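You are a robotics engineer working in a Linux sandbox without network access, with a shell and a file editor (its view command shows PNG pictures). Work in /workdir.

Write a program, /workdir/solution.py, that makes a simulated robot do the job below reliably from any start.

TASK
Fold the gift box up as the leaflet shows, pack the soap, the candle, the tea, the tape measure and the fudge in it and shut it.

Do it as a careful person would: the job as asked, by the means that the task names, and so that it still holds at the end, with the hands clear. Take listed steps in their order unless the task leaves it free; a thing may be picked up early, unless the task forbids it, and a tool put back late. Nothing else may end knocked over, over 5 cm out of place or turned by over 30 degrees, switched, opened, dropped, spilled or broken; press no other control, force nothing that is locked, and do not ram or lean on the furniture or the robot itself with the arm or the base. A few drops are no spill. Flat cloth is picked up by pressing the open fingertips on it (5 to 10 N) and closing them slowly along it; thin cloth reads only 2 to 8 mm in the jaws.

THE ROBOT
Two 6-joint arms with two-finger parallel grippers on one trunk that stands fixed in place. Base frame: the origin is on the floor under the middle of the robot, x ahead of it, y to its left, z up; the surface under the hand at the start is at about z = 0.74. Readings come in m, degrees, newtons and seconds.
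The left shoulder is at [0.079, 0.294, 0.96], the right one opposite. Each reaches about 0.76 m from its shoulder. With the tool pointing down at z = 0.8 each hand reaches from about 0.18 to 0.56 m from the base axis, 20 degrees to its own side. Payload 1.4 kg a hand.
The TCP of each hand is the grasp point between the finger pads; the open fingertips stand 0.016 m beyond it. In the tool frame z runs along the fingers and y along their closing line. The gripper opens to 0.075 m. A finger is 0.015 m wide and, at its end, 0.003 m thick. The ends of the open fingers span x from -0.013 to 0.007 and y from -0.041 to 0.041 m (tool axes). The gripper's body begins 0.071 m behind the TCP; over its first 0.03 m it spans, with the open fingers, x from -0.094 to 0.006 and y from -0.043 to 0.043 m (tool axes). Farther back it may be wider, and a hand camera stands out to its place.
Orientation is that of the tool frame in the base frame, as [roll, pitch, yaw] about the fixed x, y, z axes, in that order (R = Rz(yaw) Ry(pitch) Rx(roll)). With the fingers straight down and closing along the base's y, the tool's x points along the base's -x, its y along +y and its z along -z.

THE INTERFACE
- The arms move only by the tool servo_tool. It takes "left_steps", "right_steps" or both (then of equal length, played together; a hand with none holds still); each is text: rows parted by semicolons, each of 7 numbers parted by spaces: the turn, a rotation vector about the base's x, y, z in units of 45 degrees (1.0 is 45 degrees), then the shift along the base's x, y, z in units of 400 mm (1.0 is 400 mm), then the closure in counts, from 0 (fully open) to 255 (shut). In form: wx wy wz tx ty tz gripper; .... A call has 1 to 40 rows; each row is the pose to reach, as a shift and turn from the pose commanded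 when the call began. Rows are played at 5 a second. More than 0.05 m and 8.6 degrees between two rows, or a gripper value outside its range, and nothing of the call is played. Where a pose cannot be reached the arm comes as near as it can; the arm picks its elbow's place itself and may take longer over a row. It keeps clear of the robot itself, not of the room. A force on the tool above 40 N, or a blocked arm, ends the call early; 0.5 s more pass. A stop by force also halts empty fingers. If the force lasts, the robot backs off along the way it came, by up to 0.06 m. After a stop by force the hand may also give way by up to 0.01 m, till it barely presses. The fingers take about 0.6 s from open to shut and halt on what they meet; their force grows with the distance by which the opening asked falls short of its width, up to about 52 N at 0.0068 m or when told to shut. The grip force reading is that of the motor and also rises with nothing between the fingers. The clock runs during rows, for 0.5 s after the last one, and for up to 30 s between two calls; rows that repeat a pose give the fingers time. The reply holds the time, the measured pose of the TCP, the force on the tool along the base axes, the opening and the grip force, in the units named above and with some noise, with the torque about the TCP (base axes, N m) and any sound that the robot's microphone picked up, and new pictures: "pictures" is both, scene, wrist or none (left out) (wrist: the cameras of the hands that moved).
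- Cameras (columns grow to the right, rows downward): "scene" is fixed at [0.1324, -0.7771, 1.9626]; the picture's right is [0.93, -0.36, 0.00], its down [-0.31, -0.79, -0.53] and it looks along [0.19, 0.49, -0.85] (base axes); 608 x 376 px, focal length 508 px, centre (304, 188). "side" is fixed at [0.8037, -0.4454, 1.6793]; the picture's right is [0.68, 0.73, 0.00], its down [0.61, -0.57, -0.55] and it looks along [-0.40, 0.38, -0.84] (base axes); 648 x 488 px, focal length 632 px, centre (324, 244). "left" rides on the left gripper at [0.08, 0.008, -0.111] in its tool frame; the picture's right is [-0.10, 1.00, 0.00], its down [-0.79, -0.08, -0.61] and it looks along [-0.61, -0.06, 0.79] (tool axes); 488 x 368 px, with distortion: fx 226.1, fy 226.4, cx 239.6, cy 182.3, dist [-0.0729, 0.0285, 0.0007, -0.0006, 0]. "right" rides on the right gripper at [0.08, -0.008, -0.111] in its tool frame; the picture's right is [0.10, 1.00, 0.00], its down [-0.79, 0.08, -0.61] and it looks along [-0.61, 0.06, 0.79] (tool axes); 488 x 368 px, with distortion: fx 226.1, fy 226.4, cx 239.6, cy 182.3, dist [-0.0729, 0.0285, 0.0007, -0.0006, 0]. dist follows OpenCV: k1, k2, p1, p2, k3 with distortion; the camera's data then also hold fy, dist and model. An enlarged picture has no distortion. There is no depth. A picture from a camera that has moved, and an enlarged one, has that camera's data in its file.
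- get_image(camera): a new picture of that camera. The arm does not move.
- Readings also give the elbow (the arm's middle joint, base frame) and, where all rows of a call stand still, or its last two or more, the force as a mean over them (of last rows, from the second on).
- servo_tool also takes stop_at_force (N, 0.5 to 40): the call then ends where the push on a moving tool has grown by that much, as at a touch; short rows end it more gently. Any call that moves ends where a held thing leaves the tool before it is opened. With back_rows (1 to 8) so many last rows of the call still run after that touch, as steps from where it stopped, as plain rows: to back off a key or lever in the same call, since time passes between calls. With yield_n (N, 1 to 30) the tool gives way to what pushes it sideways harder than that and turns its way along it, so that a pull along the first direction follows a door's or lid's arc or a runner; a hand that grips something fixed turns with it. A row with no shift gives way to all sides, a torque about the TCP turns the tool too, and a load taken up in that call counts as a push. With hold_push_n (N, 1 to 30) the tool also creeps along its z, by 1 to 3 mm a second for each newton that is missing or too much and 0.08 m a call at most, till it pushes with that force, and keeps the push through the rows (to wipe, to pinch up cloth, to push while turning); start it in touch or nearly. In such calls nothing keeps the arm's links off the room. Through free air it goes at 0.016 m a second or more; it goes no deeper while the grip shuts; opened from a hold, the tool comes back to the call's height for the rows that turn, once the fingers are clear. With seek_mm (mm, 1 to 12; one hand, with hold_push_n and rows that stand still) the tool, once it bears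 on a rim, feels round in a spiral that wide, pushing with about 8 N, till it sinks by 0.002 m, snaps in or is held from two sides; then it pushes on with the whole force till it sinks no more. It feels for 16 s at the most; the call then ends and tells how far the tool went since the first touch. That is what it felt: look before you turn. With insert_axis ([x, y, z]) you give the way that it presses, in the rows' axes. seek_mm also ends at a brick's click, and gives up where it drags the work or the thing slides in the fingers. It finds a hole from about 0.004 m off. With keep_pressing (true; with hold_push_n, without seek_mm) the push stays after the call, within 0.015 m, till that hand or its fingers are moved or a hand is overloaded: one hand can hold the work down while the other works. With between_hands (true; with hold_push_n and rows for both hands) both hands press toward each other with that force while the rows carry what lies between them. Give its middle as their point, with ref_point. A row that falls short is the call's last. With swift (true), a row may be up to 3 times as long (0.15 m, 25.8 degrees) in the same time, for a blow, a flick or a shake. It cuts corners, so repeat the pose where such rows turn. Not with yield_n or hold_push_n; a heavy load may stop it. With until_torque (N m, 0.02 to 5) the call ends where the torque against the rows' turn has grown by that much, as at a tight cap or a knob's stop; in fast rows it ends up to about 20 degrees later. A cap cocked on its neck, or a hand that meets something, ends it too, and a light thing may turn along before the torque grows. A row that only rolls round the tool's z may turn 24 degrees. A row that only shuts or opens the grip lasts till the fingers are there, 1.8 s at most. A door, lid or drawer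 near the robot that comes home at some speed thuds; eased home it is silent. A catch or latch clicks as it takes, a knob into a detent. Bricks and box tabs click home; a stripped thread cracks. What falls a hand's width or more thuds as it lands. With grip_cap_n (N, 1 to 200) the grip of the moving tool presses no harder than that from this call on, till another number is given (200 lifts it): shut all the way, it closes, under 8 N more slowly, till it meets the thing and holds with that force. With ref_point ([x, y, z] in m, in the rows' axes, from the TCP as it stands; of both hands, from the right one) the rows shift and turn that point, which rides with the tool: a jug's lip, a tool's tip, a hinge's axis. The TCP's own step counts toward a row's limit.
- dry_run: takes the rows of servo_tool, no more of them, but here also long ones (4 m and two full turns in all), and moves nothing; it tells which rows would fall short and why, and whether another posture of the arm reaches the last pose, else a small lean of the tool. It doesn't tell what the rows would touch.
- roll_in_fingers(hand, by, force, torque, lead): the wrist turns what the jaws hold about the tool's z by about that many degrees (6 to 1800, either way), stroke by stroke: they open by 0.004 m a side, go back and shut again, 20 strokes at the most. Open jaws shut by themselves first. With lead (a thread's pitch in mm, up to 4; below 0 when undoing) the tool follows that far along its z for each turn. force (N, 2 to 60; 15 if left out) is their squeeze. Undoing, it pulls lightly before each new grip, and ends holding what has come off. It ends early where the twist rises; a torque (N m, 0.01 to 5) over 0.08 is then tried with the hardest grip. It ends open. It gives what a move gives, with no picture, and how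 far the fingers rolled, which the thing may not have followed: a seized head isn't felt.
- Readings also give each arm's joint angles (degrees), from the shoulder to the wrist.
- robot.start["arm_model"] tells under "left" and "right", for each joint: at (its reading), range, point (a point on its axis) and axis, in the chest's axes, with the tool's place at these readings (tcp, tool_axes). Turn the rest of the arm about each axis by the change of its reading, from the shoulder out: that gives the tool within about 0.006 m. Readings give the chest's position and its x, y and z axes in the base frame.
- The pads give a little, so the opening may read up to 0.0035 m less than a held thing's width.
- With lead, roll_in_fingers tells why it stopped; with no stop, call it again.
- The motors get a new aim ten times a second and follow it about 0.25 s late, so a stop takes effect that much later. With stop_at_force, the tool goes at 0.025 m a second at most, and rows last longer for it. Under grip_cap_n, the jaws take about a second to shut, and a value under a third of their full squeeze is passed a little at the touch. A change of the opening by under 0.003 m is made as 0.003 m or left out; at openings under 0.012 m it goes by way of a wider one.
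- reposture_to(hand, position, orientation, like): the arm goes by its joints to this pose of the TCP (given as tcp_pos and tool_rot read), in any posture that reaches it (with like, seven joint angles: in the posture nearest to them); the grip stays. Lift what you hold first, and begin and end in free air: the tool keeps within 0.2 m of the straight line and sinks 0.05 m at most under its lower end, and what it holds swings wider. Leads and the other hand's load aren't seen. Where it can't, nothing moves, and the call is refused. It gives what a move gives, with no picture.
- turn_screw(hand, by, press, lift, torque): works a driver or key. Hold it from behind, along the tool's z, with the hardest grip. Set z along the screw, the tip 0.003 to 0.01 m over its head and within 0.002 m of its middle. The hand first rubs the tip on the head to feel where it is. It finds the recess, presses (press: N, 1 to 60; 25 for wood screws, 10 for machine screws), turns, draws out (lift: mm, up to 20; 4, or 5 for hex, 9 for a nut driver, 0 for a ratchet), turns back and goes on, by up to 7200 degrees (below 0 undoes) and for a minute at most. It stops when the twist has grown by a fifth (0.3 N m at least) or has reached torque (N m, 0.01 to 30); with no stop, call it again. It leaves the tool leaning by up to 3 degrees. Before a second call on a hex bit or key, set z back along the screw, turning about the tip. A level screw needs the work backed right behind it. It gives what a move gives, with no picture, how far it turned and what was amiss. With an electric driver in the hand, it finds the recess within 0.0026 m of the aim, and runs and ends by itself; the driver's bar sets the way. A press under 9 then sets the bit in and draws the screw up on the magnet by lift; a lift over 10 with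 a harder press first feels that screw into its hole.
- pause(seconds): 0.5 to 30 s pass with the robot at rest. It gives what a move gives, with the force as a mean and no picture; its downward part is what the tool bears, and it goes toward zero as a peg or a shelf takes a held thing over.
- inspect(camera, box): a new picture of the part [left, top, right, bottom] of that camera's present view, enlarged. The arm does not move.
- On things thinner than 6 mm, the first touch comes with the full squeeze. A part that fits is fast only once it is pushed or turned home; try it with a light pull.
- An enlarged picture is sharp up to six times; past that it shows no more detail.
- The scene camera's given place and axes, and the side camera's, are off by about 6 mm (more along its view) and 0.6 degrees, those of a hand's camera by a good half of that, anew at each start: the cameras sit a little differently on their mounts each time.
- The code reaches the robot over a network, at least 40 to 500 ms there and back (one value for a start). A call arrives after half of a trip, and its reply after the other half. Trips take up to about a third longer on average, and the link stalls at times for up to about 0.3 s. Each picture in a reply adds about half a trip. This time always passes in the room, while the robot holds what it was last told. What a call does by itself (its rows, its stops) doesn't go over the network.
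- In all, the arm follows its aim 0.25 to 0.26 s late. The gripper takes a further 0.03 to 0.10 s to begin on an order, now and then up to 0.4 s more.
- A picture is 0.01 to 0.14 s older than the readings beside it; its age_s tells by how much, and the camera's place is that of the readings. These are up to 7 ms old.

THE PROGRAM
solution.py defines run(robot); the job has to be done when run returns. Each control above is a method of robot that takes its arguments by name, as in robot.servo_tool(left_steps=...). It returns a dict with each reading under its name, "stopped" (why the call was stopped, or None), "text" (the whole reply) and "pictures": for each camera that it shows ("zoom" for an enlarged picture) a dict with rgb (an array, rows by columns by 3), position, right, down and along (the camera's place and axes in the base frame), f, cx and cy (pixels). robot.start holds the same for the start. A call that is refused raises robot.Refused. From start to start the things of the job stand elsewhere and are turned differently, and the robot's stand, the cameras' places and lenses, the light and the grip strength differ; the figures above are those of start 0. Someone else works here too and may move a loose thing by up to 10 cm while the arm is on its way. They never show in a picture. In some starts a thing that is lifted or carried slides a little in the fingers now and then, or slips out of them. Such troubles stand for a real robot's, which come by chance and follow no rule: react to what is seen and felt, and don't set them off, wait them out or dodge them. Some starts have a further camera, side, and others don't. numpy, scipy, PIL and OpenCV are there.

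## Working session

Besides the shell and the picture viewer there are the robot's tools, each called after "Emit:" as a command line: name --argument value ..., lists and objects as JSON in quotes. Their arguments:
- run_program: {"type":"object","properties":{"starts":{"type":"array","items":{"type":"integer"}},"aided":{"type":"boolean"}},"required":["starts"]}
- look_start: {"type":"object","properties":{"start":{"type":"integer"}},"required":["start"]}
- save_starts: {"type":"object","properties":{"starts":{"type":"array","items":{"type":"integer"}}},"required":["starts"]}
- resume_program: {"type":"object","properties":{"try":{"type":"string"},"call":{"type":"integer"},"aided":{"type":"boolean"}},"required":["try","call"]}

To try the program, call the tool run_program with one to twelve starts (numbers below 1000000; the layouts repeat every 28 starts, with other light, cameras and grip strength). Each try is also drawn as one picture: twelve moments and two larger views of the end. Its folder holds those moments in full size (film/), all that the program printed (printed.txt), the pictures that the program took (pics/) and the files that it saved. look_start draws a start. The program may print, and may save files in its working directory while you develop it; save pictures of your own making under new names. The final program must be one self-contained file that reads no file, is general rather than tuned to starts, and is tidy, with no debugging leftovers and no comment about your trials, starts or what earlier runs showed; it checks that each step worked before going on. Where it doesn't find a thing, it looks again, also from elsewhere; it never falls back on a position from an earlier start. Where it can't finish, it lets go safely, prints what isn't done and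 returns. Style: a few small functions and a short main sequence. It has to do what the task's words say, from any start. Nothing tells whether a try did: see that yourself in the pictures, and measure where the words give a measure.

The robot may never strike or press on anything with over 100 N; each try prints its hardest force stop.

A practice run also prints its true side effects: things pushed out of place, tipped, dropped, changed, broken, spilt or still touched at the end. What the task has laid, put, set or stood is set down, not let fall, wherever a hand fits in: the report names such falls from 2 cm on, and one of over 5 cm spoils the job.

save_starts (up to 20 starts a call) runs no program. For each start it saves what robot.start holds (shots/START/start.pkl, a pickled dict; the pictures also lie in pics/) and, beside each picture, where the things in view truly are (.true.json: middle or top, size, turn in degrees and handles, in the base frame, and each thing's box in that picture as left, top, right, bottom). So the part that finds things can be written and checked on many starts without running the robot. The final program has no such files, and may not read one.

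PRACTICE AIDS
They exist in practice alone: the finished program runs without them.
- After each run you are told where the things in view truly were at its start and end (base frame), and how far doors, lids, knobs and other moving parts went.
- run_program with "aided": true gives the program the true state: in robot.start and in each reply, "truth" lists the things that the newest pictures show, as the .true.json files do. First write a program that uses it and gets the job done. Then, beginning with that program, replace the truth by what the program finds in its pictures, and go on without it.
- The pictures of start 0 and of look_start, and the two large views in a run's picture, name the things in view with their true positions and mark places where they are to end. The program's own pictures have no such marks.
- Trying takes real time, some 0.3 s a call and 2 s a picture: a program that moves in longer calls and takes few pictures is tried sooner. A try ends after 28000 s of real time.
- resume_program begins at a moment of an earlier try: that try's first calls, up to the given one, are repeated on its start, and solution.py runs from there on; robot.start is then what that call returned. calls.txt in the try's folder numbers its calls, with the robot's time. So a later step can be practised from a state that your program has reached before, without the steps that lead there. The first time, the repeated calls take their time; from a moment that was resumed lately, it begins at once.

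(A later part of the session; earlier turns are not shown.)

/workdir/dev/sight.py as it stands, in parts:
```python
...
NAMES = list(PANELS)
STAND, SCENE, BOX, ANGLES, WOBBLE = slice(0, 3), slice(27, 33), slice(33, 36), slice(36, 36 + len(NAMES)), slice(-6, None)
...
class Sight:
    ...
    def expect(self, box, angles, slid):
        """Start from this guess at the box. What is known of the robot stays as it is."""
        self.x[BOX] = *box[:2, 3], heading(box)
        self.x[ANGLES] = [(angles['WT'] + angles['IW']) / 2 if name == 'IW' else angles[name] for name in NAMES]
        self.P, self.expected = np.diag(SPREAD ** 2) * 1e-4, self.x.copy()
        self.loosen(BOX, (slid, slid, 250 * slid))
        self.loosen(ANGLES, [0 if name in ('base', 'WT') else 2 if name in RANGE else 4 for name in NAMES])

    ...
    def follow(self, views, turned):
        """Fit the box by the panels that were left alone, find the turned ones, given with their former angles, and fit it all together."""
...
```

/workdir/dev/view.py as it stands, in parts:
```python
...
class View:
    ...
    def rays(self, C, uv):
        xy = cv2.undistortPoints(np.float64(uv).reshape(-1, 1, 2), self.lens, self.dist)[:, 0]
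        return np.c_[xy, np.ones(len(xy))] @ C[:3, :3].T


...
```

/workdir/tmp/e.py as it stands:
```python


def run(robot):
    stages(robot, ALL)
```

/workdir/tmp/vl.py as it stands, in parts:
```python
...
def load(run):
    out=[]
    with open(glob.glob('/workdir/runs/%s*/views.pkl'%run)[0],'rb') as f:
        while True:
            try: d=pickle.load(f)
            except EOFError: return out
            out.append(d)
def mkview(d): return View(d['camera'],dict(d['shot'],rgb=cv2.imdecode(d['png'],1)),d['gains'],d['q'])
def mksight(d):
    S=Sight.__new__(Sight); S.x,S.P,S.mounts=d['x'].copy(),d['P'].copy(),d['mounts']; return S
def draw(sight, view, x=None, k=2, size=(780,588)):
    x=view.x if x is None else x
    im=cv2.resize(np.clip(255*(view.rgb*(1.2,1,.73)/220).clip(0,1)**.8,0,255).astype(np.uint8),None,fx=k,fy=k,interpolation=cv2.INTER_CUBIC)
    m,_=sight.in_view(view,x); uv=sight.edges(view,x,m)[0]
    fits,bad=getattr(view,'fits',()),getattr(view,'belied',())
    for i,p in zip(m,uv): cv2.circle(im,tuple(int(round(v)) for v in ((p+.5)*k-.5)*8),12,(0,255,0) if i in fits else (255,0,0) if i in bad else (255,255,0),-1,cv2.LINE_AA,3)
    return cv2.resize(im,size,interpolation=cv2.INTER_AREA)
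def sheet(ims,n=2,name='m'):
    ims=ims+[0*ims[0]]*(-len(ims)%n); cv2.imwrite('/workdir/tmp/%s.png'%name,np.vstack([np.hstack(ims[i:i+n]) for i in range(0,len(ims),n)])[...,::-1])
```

```bash
cd /workdir; cat tmp/vrun.sh; cat > tmp/show.py <<'EOF'
"""show.py RUN CALL... : re-run the look ending at these calls and draw it"""
exec(open('/workdir/tmp/vl.py').read())
V=load(sys.argv[1]); ims=[]
for c in map(int,sys.argv[2:]):
    ds=[d for d in V if d['n']<=c][-2:]; d=ds[0]; hand,turned,slid=d['tag']
    S=mksight(d); views=[mkview(e) for e in ds]
    S.expect(d['box'],d['angles'],min(slid,.02))
    print(c,S.follow(views,{n:d['angles'][n] for n in turned}), S.x[BOX], dict(zip(NAMES,S.x[ANGLES].round())))
    print(dict(zip(NAMES,zip(*S.counts.tolist()))))
    ims+=[draw(S,v) for v in views]
sheet(ims)
EOF
python3 tmp/show.py 088_start12 605 621 | sed 's/np.float64//g'
```

```text
#!/bin/bash
# vrun.sh NAME SETTINGS
cd /workdir/tmp; export OMP_NUM_THREADS=1 OPENBLAS_NUM_THREADS=1
python3 veval.py $1_a "cv2.setNumThreads(1);$2" 084_start{0,1,10,12,2,3} 074_start{1,2} & python3 veval.py $1_b "cv2.setNumThreads(1);$2" 084_start{4,6,7,8,9} 074_start{12,3,8,9}; wait
605 (np.int64(340), np.int64(6)) [  0.4112  -0.0493 171.3589] {'base': (0.0), 'FW': (88.0), 'WT': (89.0), 'IW': (89.0), 'BW': (-0.0), 'LID': (0.0), 'LF': (19.0), 'RS': (89.0), 'RFE': (90.0), 'RBE': (94.0), 'RLW': (1.0), 'LS': (86.0), 'LFE': (90.0), 'LBE': (96.0), 'LLW': (-2.0)}
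{'base': (0, 0), 'FW': (48, 0), 'WT': (1, 0), 'IW': (0, 0), 'BW': (9, 1), 'LID': (11, 0), 'LF': (59, 0), 'RS': (34, 0), 'RFE': (0, 0), 'RBE': (10, 0), 'RLW': (38, 0), 'LS': (67, 3), 'LFE': (0, 0), 'LBE': (7, 2), 'LLW': (56, 0)}
621 (np.int64(190), np.int64(78)) [  0.4139  -0.0426 171.4972] {'base': (0.0), 'FW': (88.0), 'WT': (89.0), 'IW': (89.0), 'BW': (2.0), 'LID': (0.0), 'LF': (43.0), 'RS': (88.0), 'RFE': (90.0), 'RBE': (91.0), 'RLW': (0.0), 'LS': (86.0), 'LFE': (90.0), 'LBE': (96.0), 'LLW': (2.0)}
{'base': (1, 0), 'FW': (38, 6), 'WT': (0, 0), 'IW': (0, 0), 'BW': (3, 3), 'LID': (6, 0), 'LF': (42, 4), 'RS': (33, 0), 'RFE': (1, 0), 'RBE': (1, 0), 'RLW': (32, 0), 'LS': (4, 62), 'LFE': (0, 0), 'LBE': (0, 3), 'LLW': (29, 0)}
```

View /workdir/tmp/m.png

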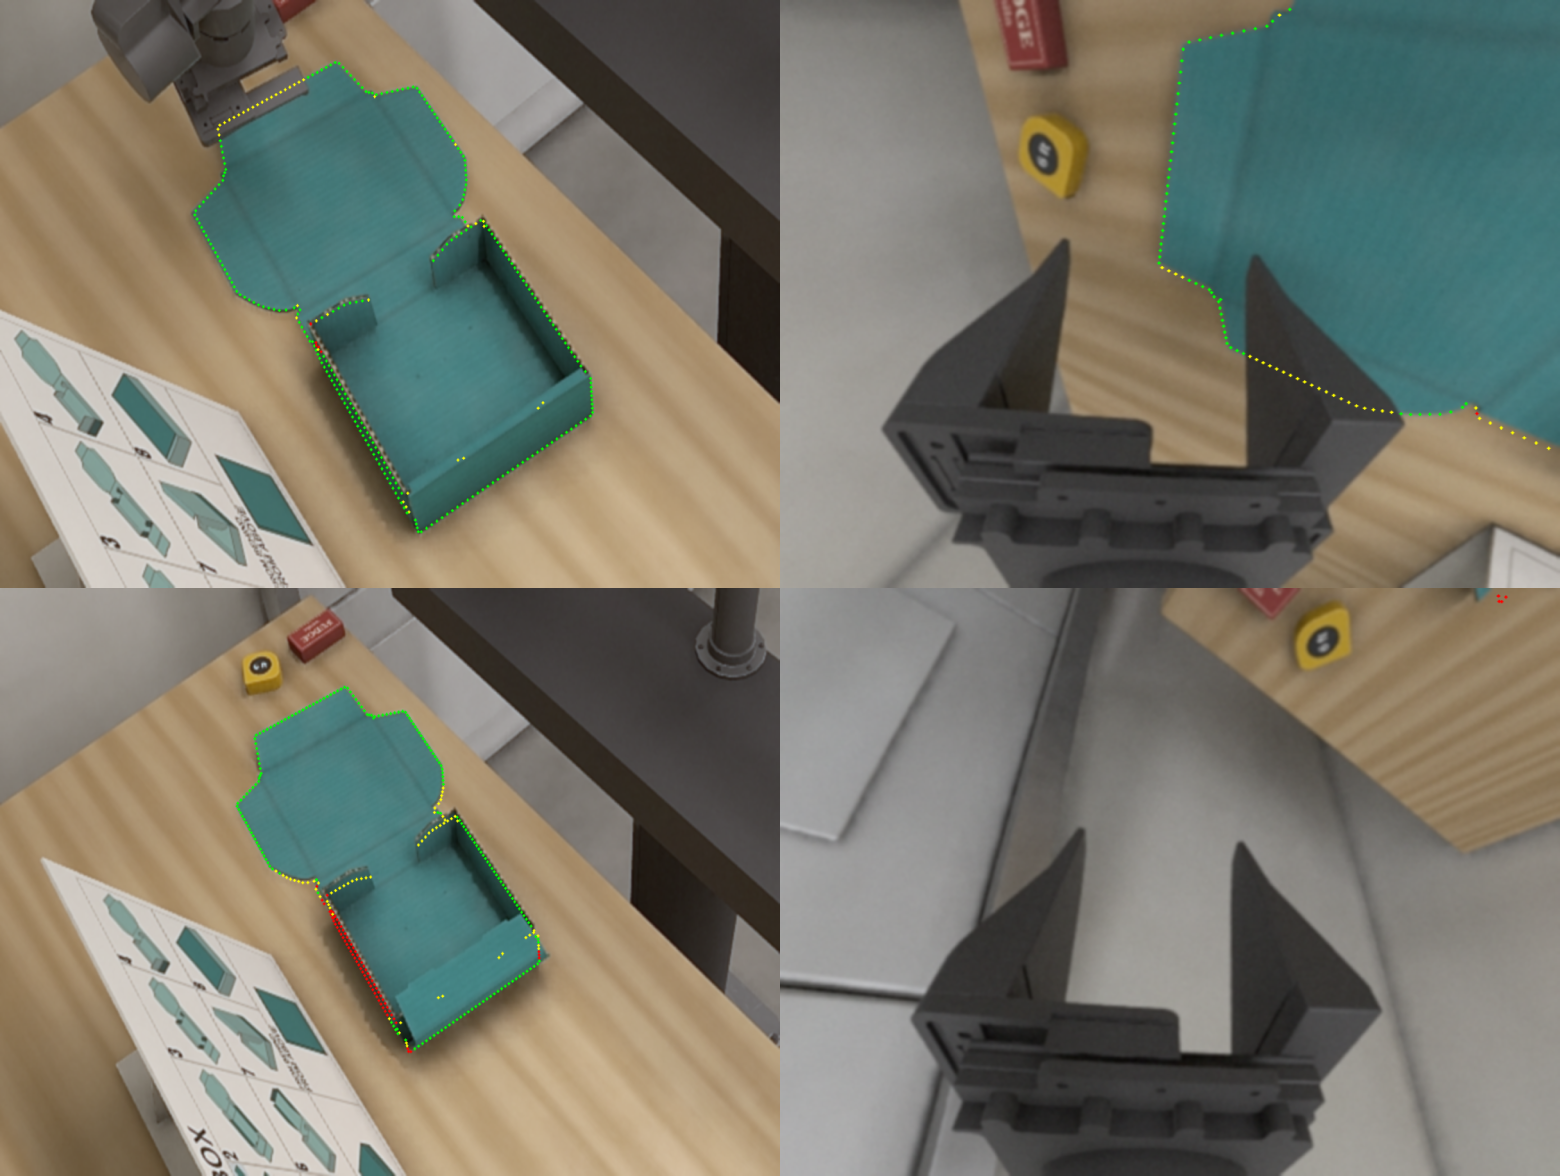

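```bash
cd /workdir; cat parts.txt; wc -l dev/*.py; cat dev/lid.py; cat dev/job.py; cat dev/dbg.py
```

```text
dev/kin.py dev/rig.py dev/box.py dev/things.py dev/view.py dev/sight.py dev/find.py dev/plan.py dev/look.py dev/slide.py dev/fold.py dev/tray.py dev/pack.py dev/lid.py dev/job.py dev/dbg.py tmp/e.py
    19 dev/aid.py
    52 dev/box.py
   137 dev/dbg.py
    34 dev/fake.py
   101 dev/find.py
   145 dev/fold.py
    29 dev/job.py
   150 dev/kin.py
   182 dev/lid.py
   149 dev/look.py
    77 dev/model0.py
   208 dev/pack.py
   262 dev/plan.py
   187 dev/rig.py
    54 dev/rig0.py
   238 dev/sight.py
   125 dev/slide.py
    29 dev/things.py
   222 dev/tray.py
    63 dev/view.py
  2463 total


# ---------------------------------------------------------------- shutting the lid

HANDOVER = 150
SPRUNG = {'BW': 52, 'LID': 52}

# The lid's swing, the outer fingertip's place before the flap's crease, its push on the flap, the other's on the lid, and the hand's lean.
TUCK = [(162, -.008, 8, 1.5, 20), (162, -.008, 10, 1.5, 20), (170, -.008, 10, 2, 20), (170, -.002, 0, 5, 20), (176, .004, 0, 6, 0),
        (181, .005, 0, 8, -6), (181, .005, 0, 12, -6)]


def swung(job, angle):
    """The panels' frames with the lid swung up so far from the table, 180 being shut."""
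    back = np.interp(angle, (0, 40, 95, 130, 150, 180), (0, 27, 62, 80, 85, 88))
    return folded({**job.angles, 'BW': back, 'LID': angle - back})


def swing(job):
    return job.angles['BW'] + job.angles['LID']


def wall_holds(job):
    ways = []
    for yaw, slant in itertools.product((0, 180), (-24, -12, 0, 12, 24)):
        T = shift(0, WALL, .027) @ spin('y', slant) @ spin('z', yaw) @ DOWN
        ways.append(Way(job.front, np.array([T, shift(z=.055) @ T]), .04, abs(slant) * .1, [(0, WALL, 0)], [8]))
    return ways


def flap_hold(job, angle, yaw, slant):
    return swung(job, angle)['LF'] @ shift(y=.017) @ spin('x', 90) @ spin('z', yaw) @ spin('y', slant)


def flap_lifts(job):
    ways = []
    for yaw, slant, top in itertools.product((0, 180), (-30, -15, 0, 15, 30), (63, 54, 45)):
        T = np.array([flap_hold(job, angle, yaw, slant) for angle in (0, top / 2, top)])
        ways.append(Way(OTHER[job.front], np.r_[T, T[:2] @ shift(z=-.05)], .04, abs(slant) * .1 + (63 - top) * .3, grip=(yaw, slant), top=top))
    return ways


def from_behind(tip, lean, yaw, slant):
    return pose(tip) @ spin('x', -lean) @ spin('y', slant) @ spin('z', yaw) @ DOWN


def behind_lid(job, B, angle, grip):
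    """The shut fingers on the lid's outside. They slide toward its crease as it comes over, which keeps the box from tipping."""
    L = swung(job, angle)['LID']
    along, lean = np.interp(angle, (0, 100, HANDOVER), (.148, .148, .08)), np.interp(angle, (30, 90), (42, 30))
    tip = apply(L, (0, along, -CARD / 2 - .003 * np.cos(np.radians(angle / 2))))
    return B @ from_behind(tip, lean, *grip), 0, np.r_[.2 / along * np.clip(angle / HANDOVER, 0, 1) * (B @ L)[:3, 2], 0, 0, 0]


def behind_box(B, grip, gap, force=0., height=.032):
    return B @ from_behind((0, .098 + gap, height), 30, *grip), 0, np.r_[-force * B[:3, 1], 0, 0, 0]


def lid_sweeps(job):
    ways, first = [], max(6, swing(job) - 33)
    for grip in itertools.product((0, 90, 180, 270), (-30, -15, 0, 15, 30)):
        T = np.array([behind_lid(job, np.eye(4), max(first, angle), grip)[0] for angle in (6, 45, 90, 120, HANDOVER)] + [behind_box(np.eye(4), grip, 0)[0]])
        ways.append(Way(OTHER[job.front], np.r_[T, T[:2] @ shift(z=-.06)], 0, abs(grip[1]) * .05, grip=grip, first=first))
    return ways


def astride_edge(job, B, grip, angle, out, tuck=0., press=1.5, lean=20):
    """The open hand across the lid's front edge: one fingertip on the lid, the other before the flap, so far out from its crease."""
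    L = B @ swung(job, angle)['LID'] @ shift(0, WIDTH['LID'] + out - .07, -CARD / 2)
    T = L @ spin('x', lean) @ shift(y=WIDE / 2) @ spin('y', grip[1]) @ spin('z', grip[0])
    return T, WIDE, wrench(T, (apply(L @ spin('x', lean), (0, WIDE, 0)), -tuck * L[:3, 1]), (L[:3, 3], press * L[:3, 2]))


def flap_tucks(job):
    ways = []
    for grip in itertools.product((0, 180), (-30, -15, 0, 15, 30)):
        T = np.array([astride_edge(job, np.eye(4), grip, *key)[0] for key in (TUCK[-1], TUCK[2], (HANDOVER, .036))])
        ways.append(Way(job.front, np.r_[T, shift(z=.04) @ T[-1:]], WIDE, abs(grip[1]) * .1, forces=[12], grip=grip))
    return ways


def hold_wall(job, way):
    T, above = way.poses(job.box)
    travel(job, way.hand, above, way.width)
    job.move(way.hand, T, step=.012)
    job.grip(way.hand, 0, 5, grip_cap_n=40)
    job.play(way.hand, [(T, 0, down(force)) for force in (2, 4, 6, 6)])
    note(job, 'holds wall')


def leave_wall(job, hand):
    arm = job.arms[hand]
    job.play(hand, [(arm.goal, 0, FREE)] * 2 + [(arm.goal, .03, FREE)] * 3, grip_cap_n=200)
    job.move(hand, shift(z=.035) @ arm.goal, pose(job.box[:3, :3] @ (0, -.1, .06)) @ arm.goal, step=.015)


def raise_lid(job, hold, way):
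    """Lift the lid by its flap, so that it stays high enough for a fingertip to get under it."""
    T = np.array([job.box @ flap_hold(job, angle, *way.grip) for angle in np.arange(swing(job), way.top + 1, 3)])
    rest(job, way.hand)
    hold_wall(job, hold)
    travel(job, way.hand, T[0] @ shift(z=-.055), .04)
    job.move(way.hand, T[0], step=.012)
    job.grip(way.hand, 0, 5, grip_cap_n=20)
    job.angles.update(BW=22, LID=5)
    job.play(way.hand, [(P, 0, FREE) for P in T] + [(T[-1], 0, FREE)] * 3); note(job, 'lifted')
    job.play(way.hand, [(P, 0, FREE) for P in T[:int(.35 * len(T)):-2]])
    back_off(job, way.hand, .05, .055)
    leave_wall(job, hold.hand)


def sweep_lid(job, way, hold=None):
    """Push the lid up and over. Till it stands, the other hand holds the box by its front wall."""
    hand, angles = way.hand, np.arange(way.first, HANDOVER + 1, 3)
    rows = [behind_lid(job, job.box, angle, way.grip) for angle in angles]
    behind, stands = pose(.06 * job.box[:3, 1]) @ rows[0][0], (angles < 118).sum()
    if hold:
        hold_wall(job, hold)
    travel(job, hand, shift(z=.08 * bool(hold)) @ behind, 0, height=.07)
    job.move(hand, behind, rows[0][0], step=.02)
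    job.play(hand, rows[:stands]); note(job, 'swept')
    job.angles.update(SPRUNG)
    if hold:
        leave_wall(job, hold.hand)
    rest(job, OTHER[hand])
    job.play(hand, rows[stands:]); note(job, 'swept')


def tuck_flap(job, way, sweep):
    """One hand takes the lid over, folds the flap in and lowers it behind the front wall, while the other backs the box."""
    hand, B, flap = way.hand, job.box, np.radians(job.angles['LF'])
    edge = functools.partial(astride_edge, job, B, way.grip)
    meets, clear = .025 / np.tan(flap) + .002, .04 * np.cos(flap) + .016
    travel(job, hand, shift(z=.04) @ edge(HANDOVER, clear)[0], WIDE, height=.12)
    job.play(hand, job.line(hand, edge(HANDOVER, clear)[0], step=.01) + [edge(angle, clear) for angle in np.linspace(HANDOVER, 162, 6)])
    note(job, 'taken over'); fixed_view(job, at=(0, -.05, .08), w=100)
    job.move(sweep.hand, shift(z=.02) @ job.arms[sweep.hand].goal, behind_box(B, sweep.grip, .02, 0, .085)[0], behind_box(B, sweep.grip, .015)[0], step=.02)
    keys = [(162, clear, 0, 1.5, 20), (162, meets, 0, 1.5, 20)] + TUCK
    for k, (a, b) in enumerate(zip(keys, keys[1:])):
        steps = np.linspace(a, b, 7)[1:]
        job.play_together({hand: [edge(*key) for key in steps], sweep.hand: [behind_box(B, sweep.grip, 0, key[2]) for key in steps]})
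        note(job, 'key %d' % k)
        if k in (3, 4, 7): fixed_view(job, at=(0, -.05, .06), w=100)
    shut = edge(180, .005, 0, 0, -6)[0]
    job.play(hand, [edge(180, .005, 0, press, -6) for press in (8, 4, 0)] + job.line(hand, shift(z=.05) @ shut, step=.008, hold=2)); note(job, 'up')
    job.move(sweep.hand, behind_box(B, sweep.grip, .02)[0], behind_box(B, sweep.grip, .03, 0, .09)[0], step=.015)


def find_lid(job):
    """With the arms out of the way, see whether the lid has stayed shut or how far it has sprung back."""
    for hand in SIDE:
        rest(job, hand)
    states = [{**job.angles, 'BW': back, 'LID': lid} for back, lid in ((22, 5), (40, 25), (52, 52), (70, 70), (88, 90))]
    view = picture(job, 'scene', apply(job.box, np.vstack([rim(angles) for angles in states])))
    job.angles = job.sight.likeliest(view, job.box, states)
    look_at_box(job, job.front, {name: job.angles[name] for name in SPRUNG}, .015)


def shut_lid(job):
    for tries in range(7):
        if swing(job) > 170:
            return
        if swing(job) < 18:
            fold_up(job, *[name for name in ('LLW', 'RLW') if job.angles[name] < 83])
            hold, lift, *_ = arrange(job, lambda: [wall_holds(job), flap_lifts(job), lid_sweeps(job), flap_tucks(job)])
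            log('lift', lift.grip, lift.top)
            with attempt(job, lift.hand, SPRUNG):
                raise_lid(job, hold, lift)
            continue
        sweep, tuck, *hold = arrange(job, lambda: [lid_sweeps(job), flap_tucks(job)] + [wall_holds(job)] * (swing(job) < 80))
        log('sweep', sweep.grip, 'tuck', tuck.grip); checkpoint(job, str(_N[0]), 0); log('BEFORE SWEEP', _N[0])
        try:
            sweep_lid(job, sweep, *hold)
            tuck_flap(job, tuck, sweep)
        except Trouble as trouble:
            log('trying again:', str(trouble)[:60])
            lift_hands(job)
        find_lid(job)
        fixed_view(job, at=(0, 0, .04), w=100); log(true_angles(job.now))
        if tries > 1: break
    if swing(job) < 170:
        raise Trouble('the lid does not stay shut')


class Job(Rig):
    """The robot, and what it knows of the table and all that is on it."""

    def __init__(self, robot):
        super().__init__(robot)
        self.sight, self.gains = Sight(robot.start), {}
        eye = np.subtract(robot.start['pictures']['scene']['position'], (0, 0, .74))
        self.aside = {hand: out_of_sight(arm, eye) for hand, arm in self.arms.items()}
        self.angles = dict.fromkeys(PANELS, 0.)
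        self.things, self.front, self.mishaps = {}, None, 0


def persist(job, step):
    """Do a step. After trouble, take the hands away, look afresh and go on from what is seen."""
    for tries in range(3):
        try:
            if tries and job.front:
                lift_hands(job)
                for hand in SIDE:
                    rest(job, hand)
                look_at_box(job, job.front, slid=.015)
            job.mishaps = tries
            return step(job)
        except Trouble as trouble:
            log('AGAIN', trouble)
            if tries == 2:
                raise


import pickle, base64, time
np.set_printoptions(precision=4, suppress=True, linewidth=170)
_LOG = open('out.txt', 'w')
_N = [0]
def log(*a):
    print(*a, file=_LOG, flush=True)
def box_pose(truth):
    b = {t['name']: t for t in truth}
    if 'gift box' not in b: return None
    c, yaw = np.array(b['gift box']['centre']), b['gift box']['yaw']
    if 'gift box lid' in b and 'centre' in b['gift box lid']:
        d = np.array(b['gift box lid']['centre']) - c
        y2 = np.degrees(np.arctan2(d[1], d[0])) - 90
        if norm(d[:2]) > .2 and abs(wrap(y2 - yaw)) < .8: yaw = y2
    return planar(*c[:2], yaw)
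def short(n):
    return ''.join(w[0] for w in n.split()).upper() if n not in ('lid',) else 'LID'
def true_angles(r):
    return {short(t['name'][9:]): round(t['now'], 1) for t in r.get('truth', []) if 'now' in t}
def cal8(g):
    x = np.array([0.01322, 0.00102, -0.00486, 0.0014, -0.02191, 0.00088, -0.01167, 0.00363, 0.00643, 0.0281, 0.00969, -0.00982, -0.00143, -0.00138, -0.01006, -0.0001, 0.00406, 0.00419, -0.01617, 0.00846, 0.00167, 0.05641, 0.02362, 0.02681, -0.0016, -0.00121, 0.00245, -0.00284, 0.00526, 0.0042])
    for h, k in (('left', 6), ('right', 18)):
        a = g.arms[h]
        a.stand = pose((0, 0, .22)) @ twist(x[:6]) @ pose((0, 0, -.96)); a.offset = x[k:k + 6]; a.goal = a.tip()
I_ = lambda v: ','.join('%.0f' % x for x in v)
_A = {}
def changed(g):
    new = {k: v for k, v in true_angles(g.now).items() if abs(v - _A.get(k, 0)) > .7}
    _A.update(new)
    return ' '.join('%s=%.1f' % kv for kv in sorted(new.items()))
def note(g, tag=''):
    B = g.box
    log('[%d %.0fs]' % (_N[0], g.now['time_s']), tag, changed(g),
        *['| %s %s d %s F %s w %.1f f %.0f' % (h[0], I_((inv(B) @ a.tip())[:3, 3] * 1000), I_(B[:3, :3].T @ (a.tip() - a.goal)[:3, 3] * 1000), I_(B[:3, :3].T @ g.now[h + '_wrist_force']),
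          g.now[h + '_grip_width'] * 1000, g.now[h + '_grasp_force']) for h, a in g.arms.items() if a.goal[2, 3] < .1])
_SH = []
def closeup(g, h, w=60, c=(240, 160)):
    z = g.robot.inspect(camera=h, box=[c[0] - w, c[1] - w * 3 // 4, c[0] + w, c[1] + w * 3 // 4])
    add_shot(z['pictures']['zoom']['rgb'][::-1, ::-1])
def fixed_view(g, cam='side', at=(0, 0, .02), w=70):
    if not hasattr(g, '_fv'):
        try: g._fv = cam, g.robot.get_image(camera=cam)['pictures'][cam]
        except g.robot.Refused: g._fv = 'scene', g.robot.get_image(camera='scene')['pictures']['scene']
    cam, p = g._fv
    X = np.array([p['right'], p['down'], p['along']]) @ (apply(g.box, at) + (0, 0, .74) - p['position'])
    c = (p['cx'] + p['f'] * X[0] / X[2], p['cy'] + p['f'] * X[1] / X[2])
    z = g.robot.inspect(camera=cam, box=[int(v) for v in (c[0] - w, c[1] - w * 3 // 4, c[0] + w, c[1] + w * 3 // 4)])
    add_shot(z['pictures']['zoom']['rgb']); g.now = dict(g.now, truth=z.get('truth', []) + g.robot.get_image(camera='scene').get('truth', [])); return z
def add_shot(im, n=4):
    im = cv2.resize(np.ascontiguousarray(im), (400, 300), interpolation=cv2.INTER_AREA)
    im = (255 * (im / 255.) ** .7).astype(np.uint8).copy()
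    cv2.putText(im, str(len(_SH)), (4, 16), 0, .6, (255, 255, 0), 2)
    _SH.append(im); S = _SH + [0 * im] * (-len(_SH) % n)
    cv2.imwrite('sheet.png', np.vstack([np.hstack(S[i:i + n]) for i in range(0, len(S), n)])[..., ::-1])
class Counted:
    def __init__(self, robot):
        self.robot, self.start, self.Refused = robot, robot.start, robot.Refused
    def __getattr__(self, name):
        def call(**k):
            _N[0] += 1
            r = self.last = getattr(self.robot, name)(**k)
            for l in r.get('text', '').split('\n'):
                if not l.startswith(('time_s', 'left_', 'right_', 'chest', 'left joints', 'right joints', 'truth', 'stops so far')) and l.strip() and name in ('servo_tool', 'pause'): log('  NOTE', _N[0], l.replace('the force on the tool passed its limit', 'LIMIT').replace('(the readings are from after the stop); the commanded pose is now the measured one', '')[:160], *[r[h + '_wrist_force'] for h in SIDE if r['stopped']])
            return r
        return call
def checkpoint(g, name, say=1):
    d = {k: v for k, v in g.__dict__.items() if k not in ('robot', 'now', 'arms', 'pics', 'sight', 'scene')}
    d['_sight'] = g.sight.__dict__; d['_scene'] = {k: getattr(g.scene, k) for k in ('camera', 'q', 'given', 'lens', 'dist', 'size')} if hasattr(g, 'scene') else None
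    pickle.dump((_N[0], d, {h: a.__dict__ for h, a in g.arms.items()}), open('cp_%s.pkl' % name, 'wb'))
    if say: log('CHECKPOINT', name, _N[0])
def restore(g, blob):
    _N[0], d, arms = pickle.loads(base64.b64decode(blob))
    g.sight.__dict__.update(d.pop('_sight')); g.scene = View.__new__(View); g.scene.__dict__.update(d.pop('_scene')); g.__dict__.update({'mishaps': 0, 'aside': {h: s * np.radians(60) for h, s in SIDE.items()}, **d})
    g.angles = {k: float(v) for k, v in g.angles.items()}
    for h, a in arms.items(): g.arms[h].__dict__.update(a if 'way' in a else dict(a, way=np.sign(a['lead']), lead=np.sign(a['lead'])))
def stages(robot, steps):
    r = Counted(robot)
    if RESUME and 'left_joint angles' not in r.start: r.start = r.pause(seconds=.5); extra = 1
    else: extra = 0
    if not RESUME: g = Job(r)
    else:
        g = Job.__new__(Job); Rig.__init__(g, r); g.sight = Sight.__new__(Sight)
        done, blob = RESUME[min(RESUME, key=lambda t: abs(t + .7 * extra - r.start['time_s']))]
        restore(g, blob); _N[0] += extra; steps = steps[[n for n, _ in steps].index(done) + 1:]
    try:
        for name, step in steps:
            persist(g, step); checkpoint(g, name)
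    except Trouble as e:
        log('TROUBLE', e)
    except Exception:
        import traceback; log(traceback.format_exc())
_V = []
def keep_view(job, view, shot):
    r = job.robot.last; _V.append(r.get('truth', []))
    d = dict(n=_N[0], camera=view.camera, shot={k: v for k, v in shot.items() if k != 'rgb'}, png=cv2.imencode('.png', shot['rgb'])[1], gains=job.gains[view.camera], q=view.q, truth=r.get('truth'),
             x=job.sight.x.copy(), P=job.sight.P.copy(), angles=dict(job.angles), box=getattr(job, 'box', None), mounts=job.sight.mounts,
             read={h: joints(h, job.now) for h in SIDE}, rawq={h: a.q for h, a in job.arms.items()}, way={h: a.way for h, a in job.arms.items()}, time=job.now['time_s'], tag=_TAG[0], things=dict(job.things), D=getattr(job, 'D', None))
    with open('views.pkl', 'ab') as f: pickle.dump(d, f)
_TAG = [None]
FALLBACK = False
_look_at_box, _look_for, _survey = look_at_box, look_for, survey
def survey(job):
    _survey(job)
    t = box_pose(_V[-1])
    if t is not None: job.D = job.box @ inv(t)
    log('time', job.now['time_s'], 'edge %.3f' % job.edge, I_(np.array(job.ends) * 1000), 'box', I_(job.box[:2, 3] * 1000), '%.0f' % heading(job.box))
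def look_at_box(job, hand, turned=(), slid=.008):
    _TAG[0] = (hand, list(turned), slid); before = job.box; t0 = time.process_time()
    _look_at_box(job, hand, turned, slid); _TAG[0] = None
    truth = _V[-2] + _V[-1]; t = box_pose(truth); M = inv(before) @ job.box
    s = '[%d %.0fs %.1f] look moved %s fits %d/%d%s' % (_N[0], job.now['time_s'], time.process_time() - t0, I_(np.r_[M[:2, 3] * 1000, heading(M)]), *job.sight.counts.sum(1), '' if job.seen else ' UNSURE')
    A = true_angles({'truth': truth})
    if t is None or not hasattr(job, 'D'):
        s += ' ' + ' '.join('%s=%.0f' % (n, job.angles[n]) for n in NAMES if n in turned or abs(job.angles[n] - _A.get(n, 0)) > 3); _A.update(job.angles)
    else:
        E = inv(job.D @ t) @ job.box; s += ' err %s,%.1f' % (I_(E[:2, 3] * 1000), heading(E))
        if norm(E[:2, 3]) > .007 or abs(heading(E)) > 2.5:
            s += ' BOXWRONG'
            if FALLBACK: job.box = job.D @ t
        if 'IW' in A and 'WT' in A: A['IW'] = A['WT'] = (A['IW'] + A['WT']) / 2
        for n, a in A.items():
            e = job.angles[n] - a; bad = abs(e) > (3 if n in ('IW', 'WT') else 6)
            if n != 'WT' and (n in turned or abs(e) > 3 or abs(a - _A.get(n, 0)) > 2): s += ' %s=%.1f(%+.1f)%s' % (n, a, e, '!' * int(bad)); _A[n] = a
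            if bad and FALLBACK: job.angles[n] = float(a)
    log(s); checkpoint(job, str(_N[0]), 0)
def look_for(job, name, hand):
    _TAG[0] = name; before = job.things[name]
    seen = _look_for(job, name, hand); _TAG[0] = None
    t = [t for t in _V[-1] if t['name'] == name]; M = inv(before) @ job.things[name]
    s = '[%d %.0fs] %s moved %s' % (_N[0], job.now['time_s'], name, I_(np.r_[M[:2, 3] * 1000, heading(M)]))
    if t and hasattr(job, 'D'):
        E = inv(job.D @ planar(*t[0]['centre'][:2], t[0]['yaw'])) @ job.things[name]; s += ' err %s z %.0f' % (I_(np.r_[E[:2, 3] * 1000, wrap(heading(E), THINGS[name].alike)]), t[0]['centre'][2] * 1000)
    log(s)
    return seen
ALL = [('survey', survey), ('clear', clear_table), ('sides', lambda j: fold_up(j, 'LS', 'RS')), ('ears', fold_ears), ('front', lock_front), ('wings', lambda j: fold_up(j, 'LF', 'LLW', 'RLW')), ('pack', pack_all), ('shut', shut_lid)]
```

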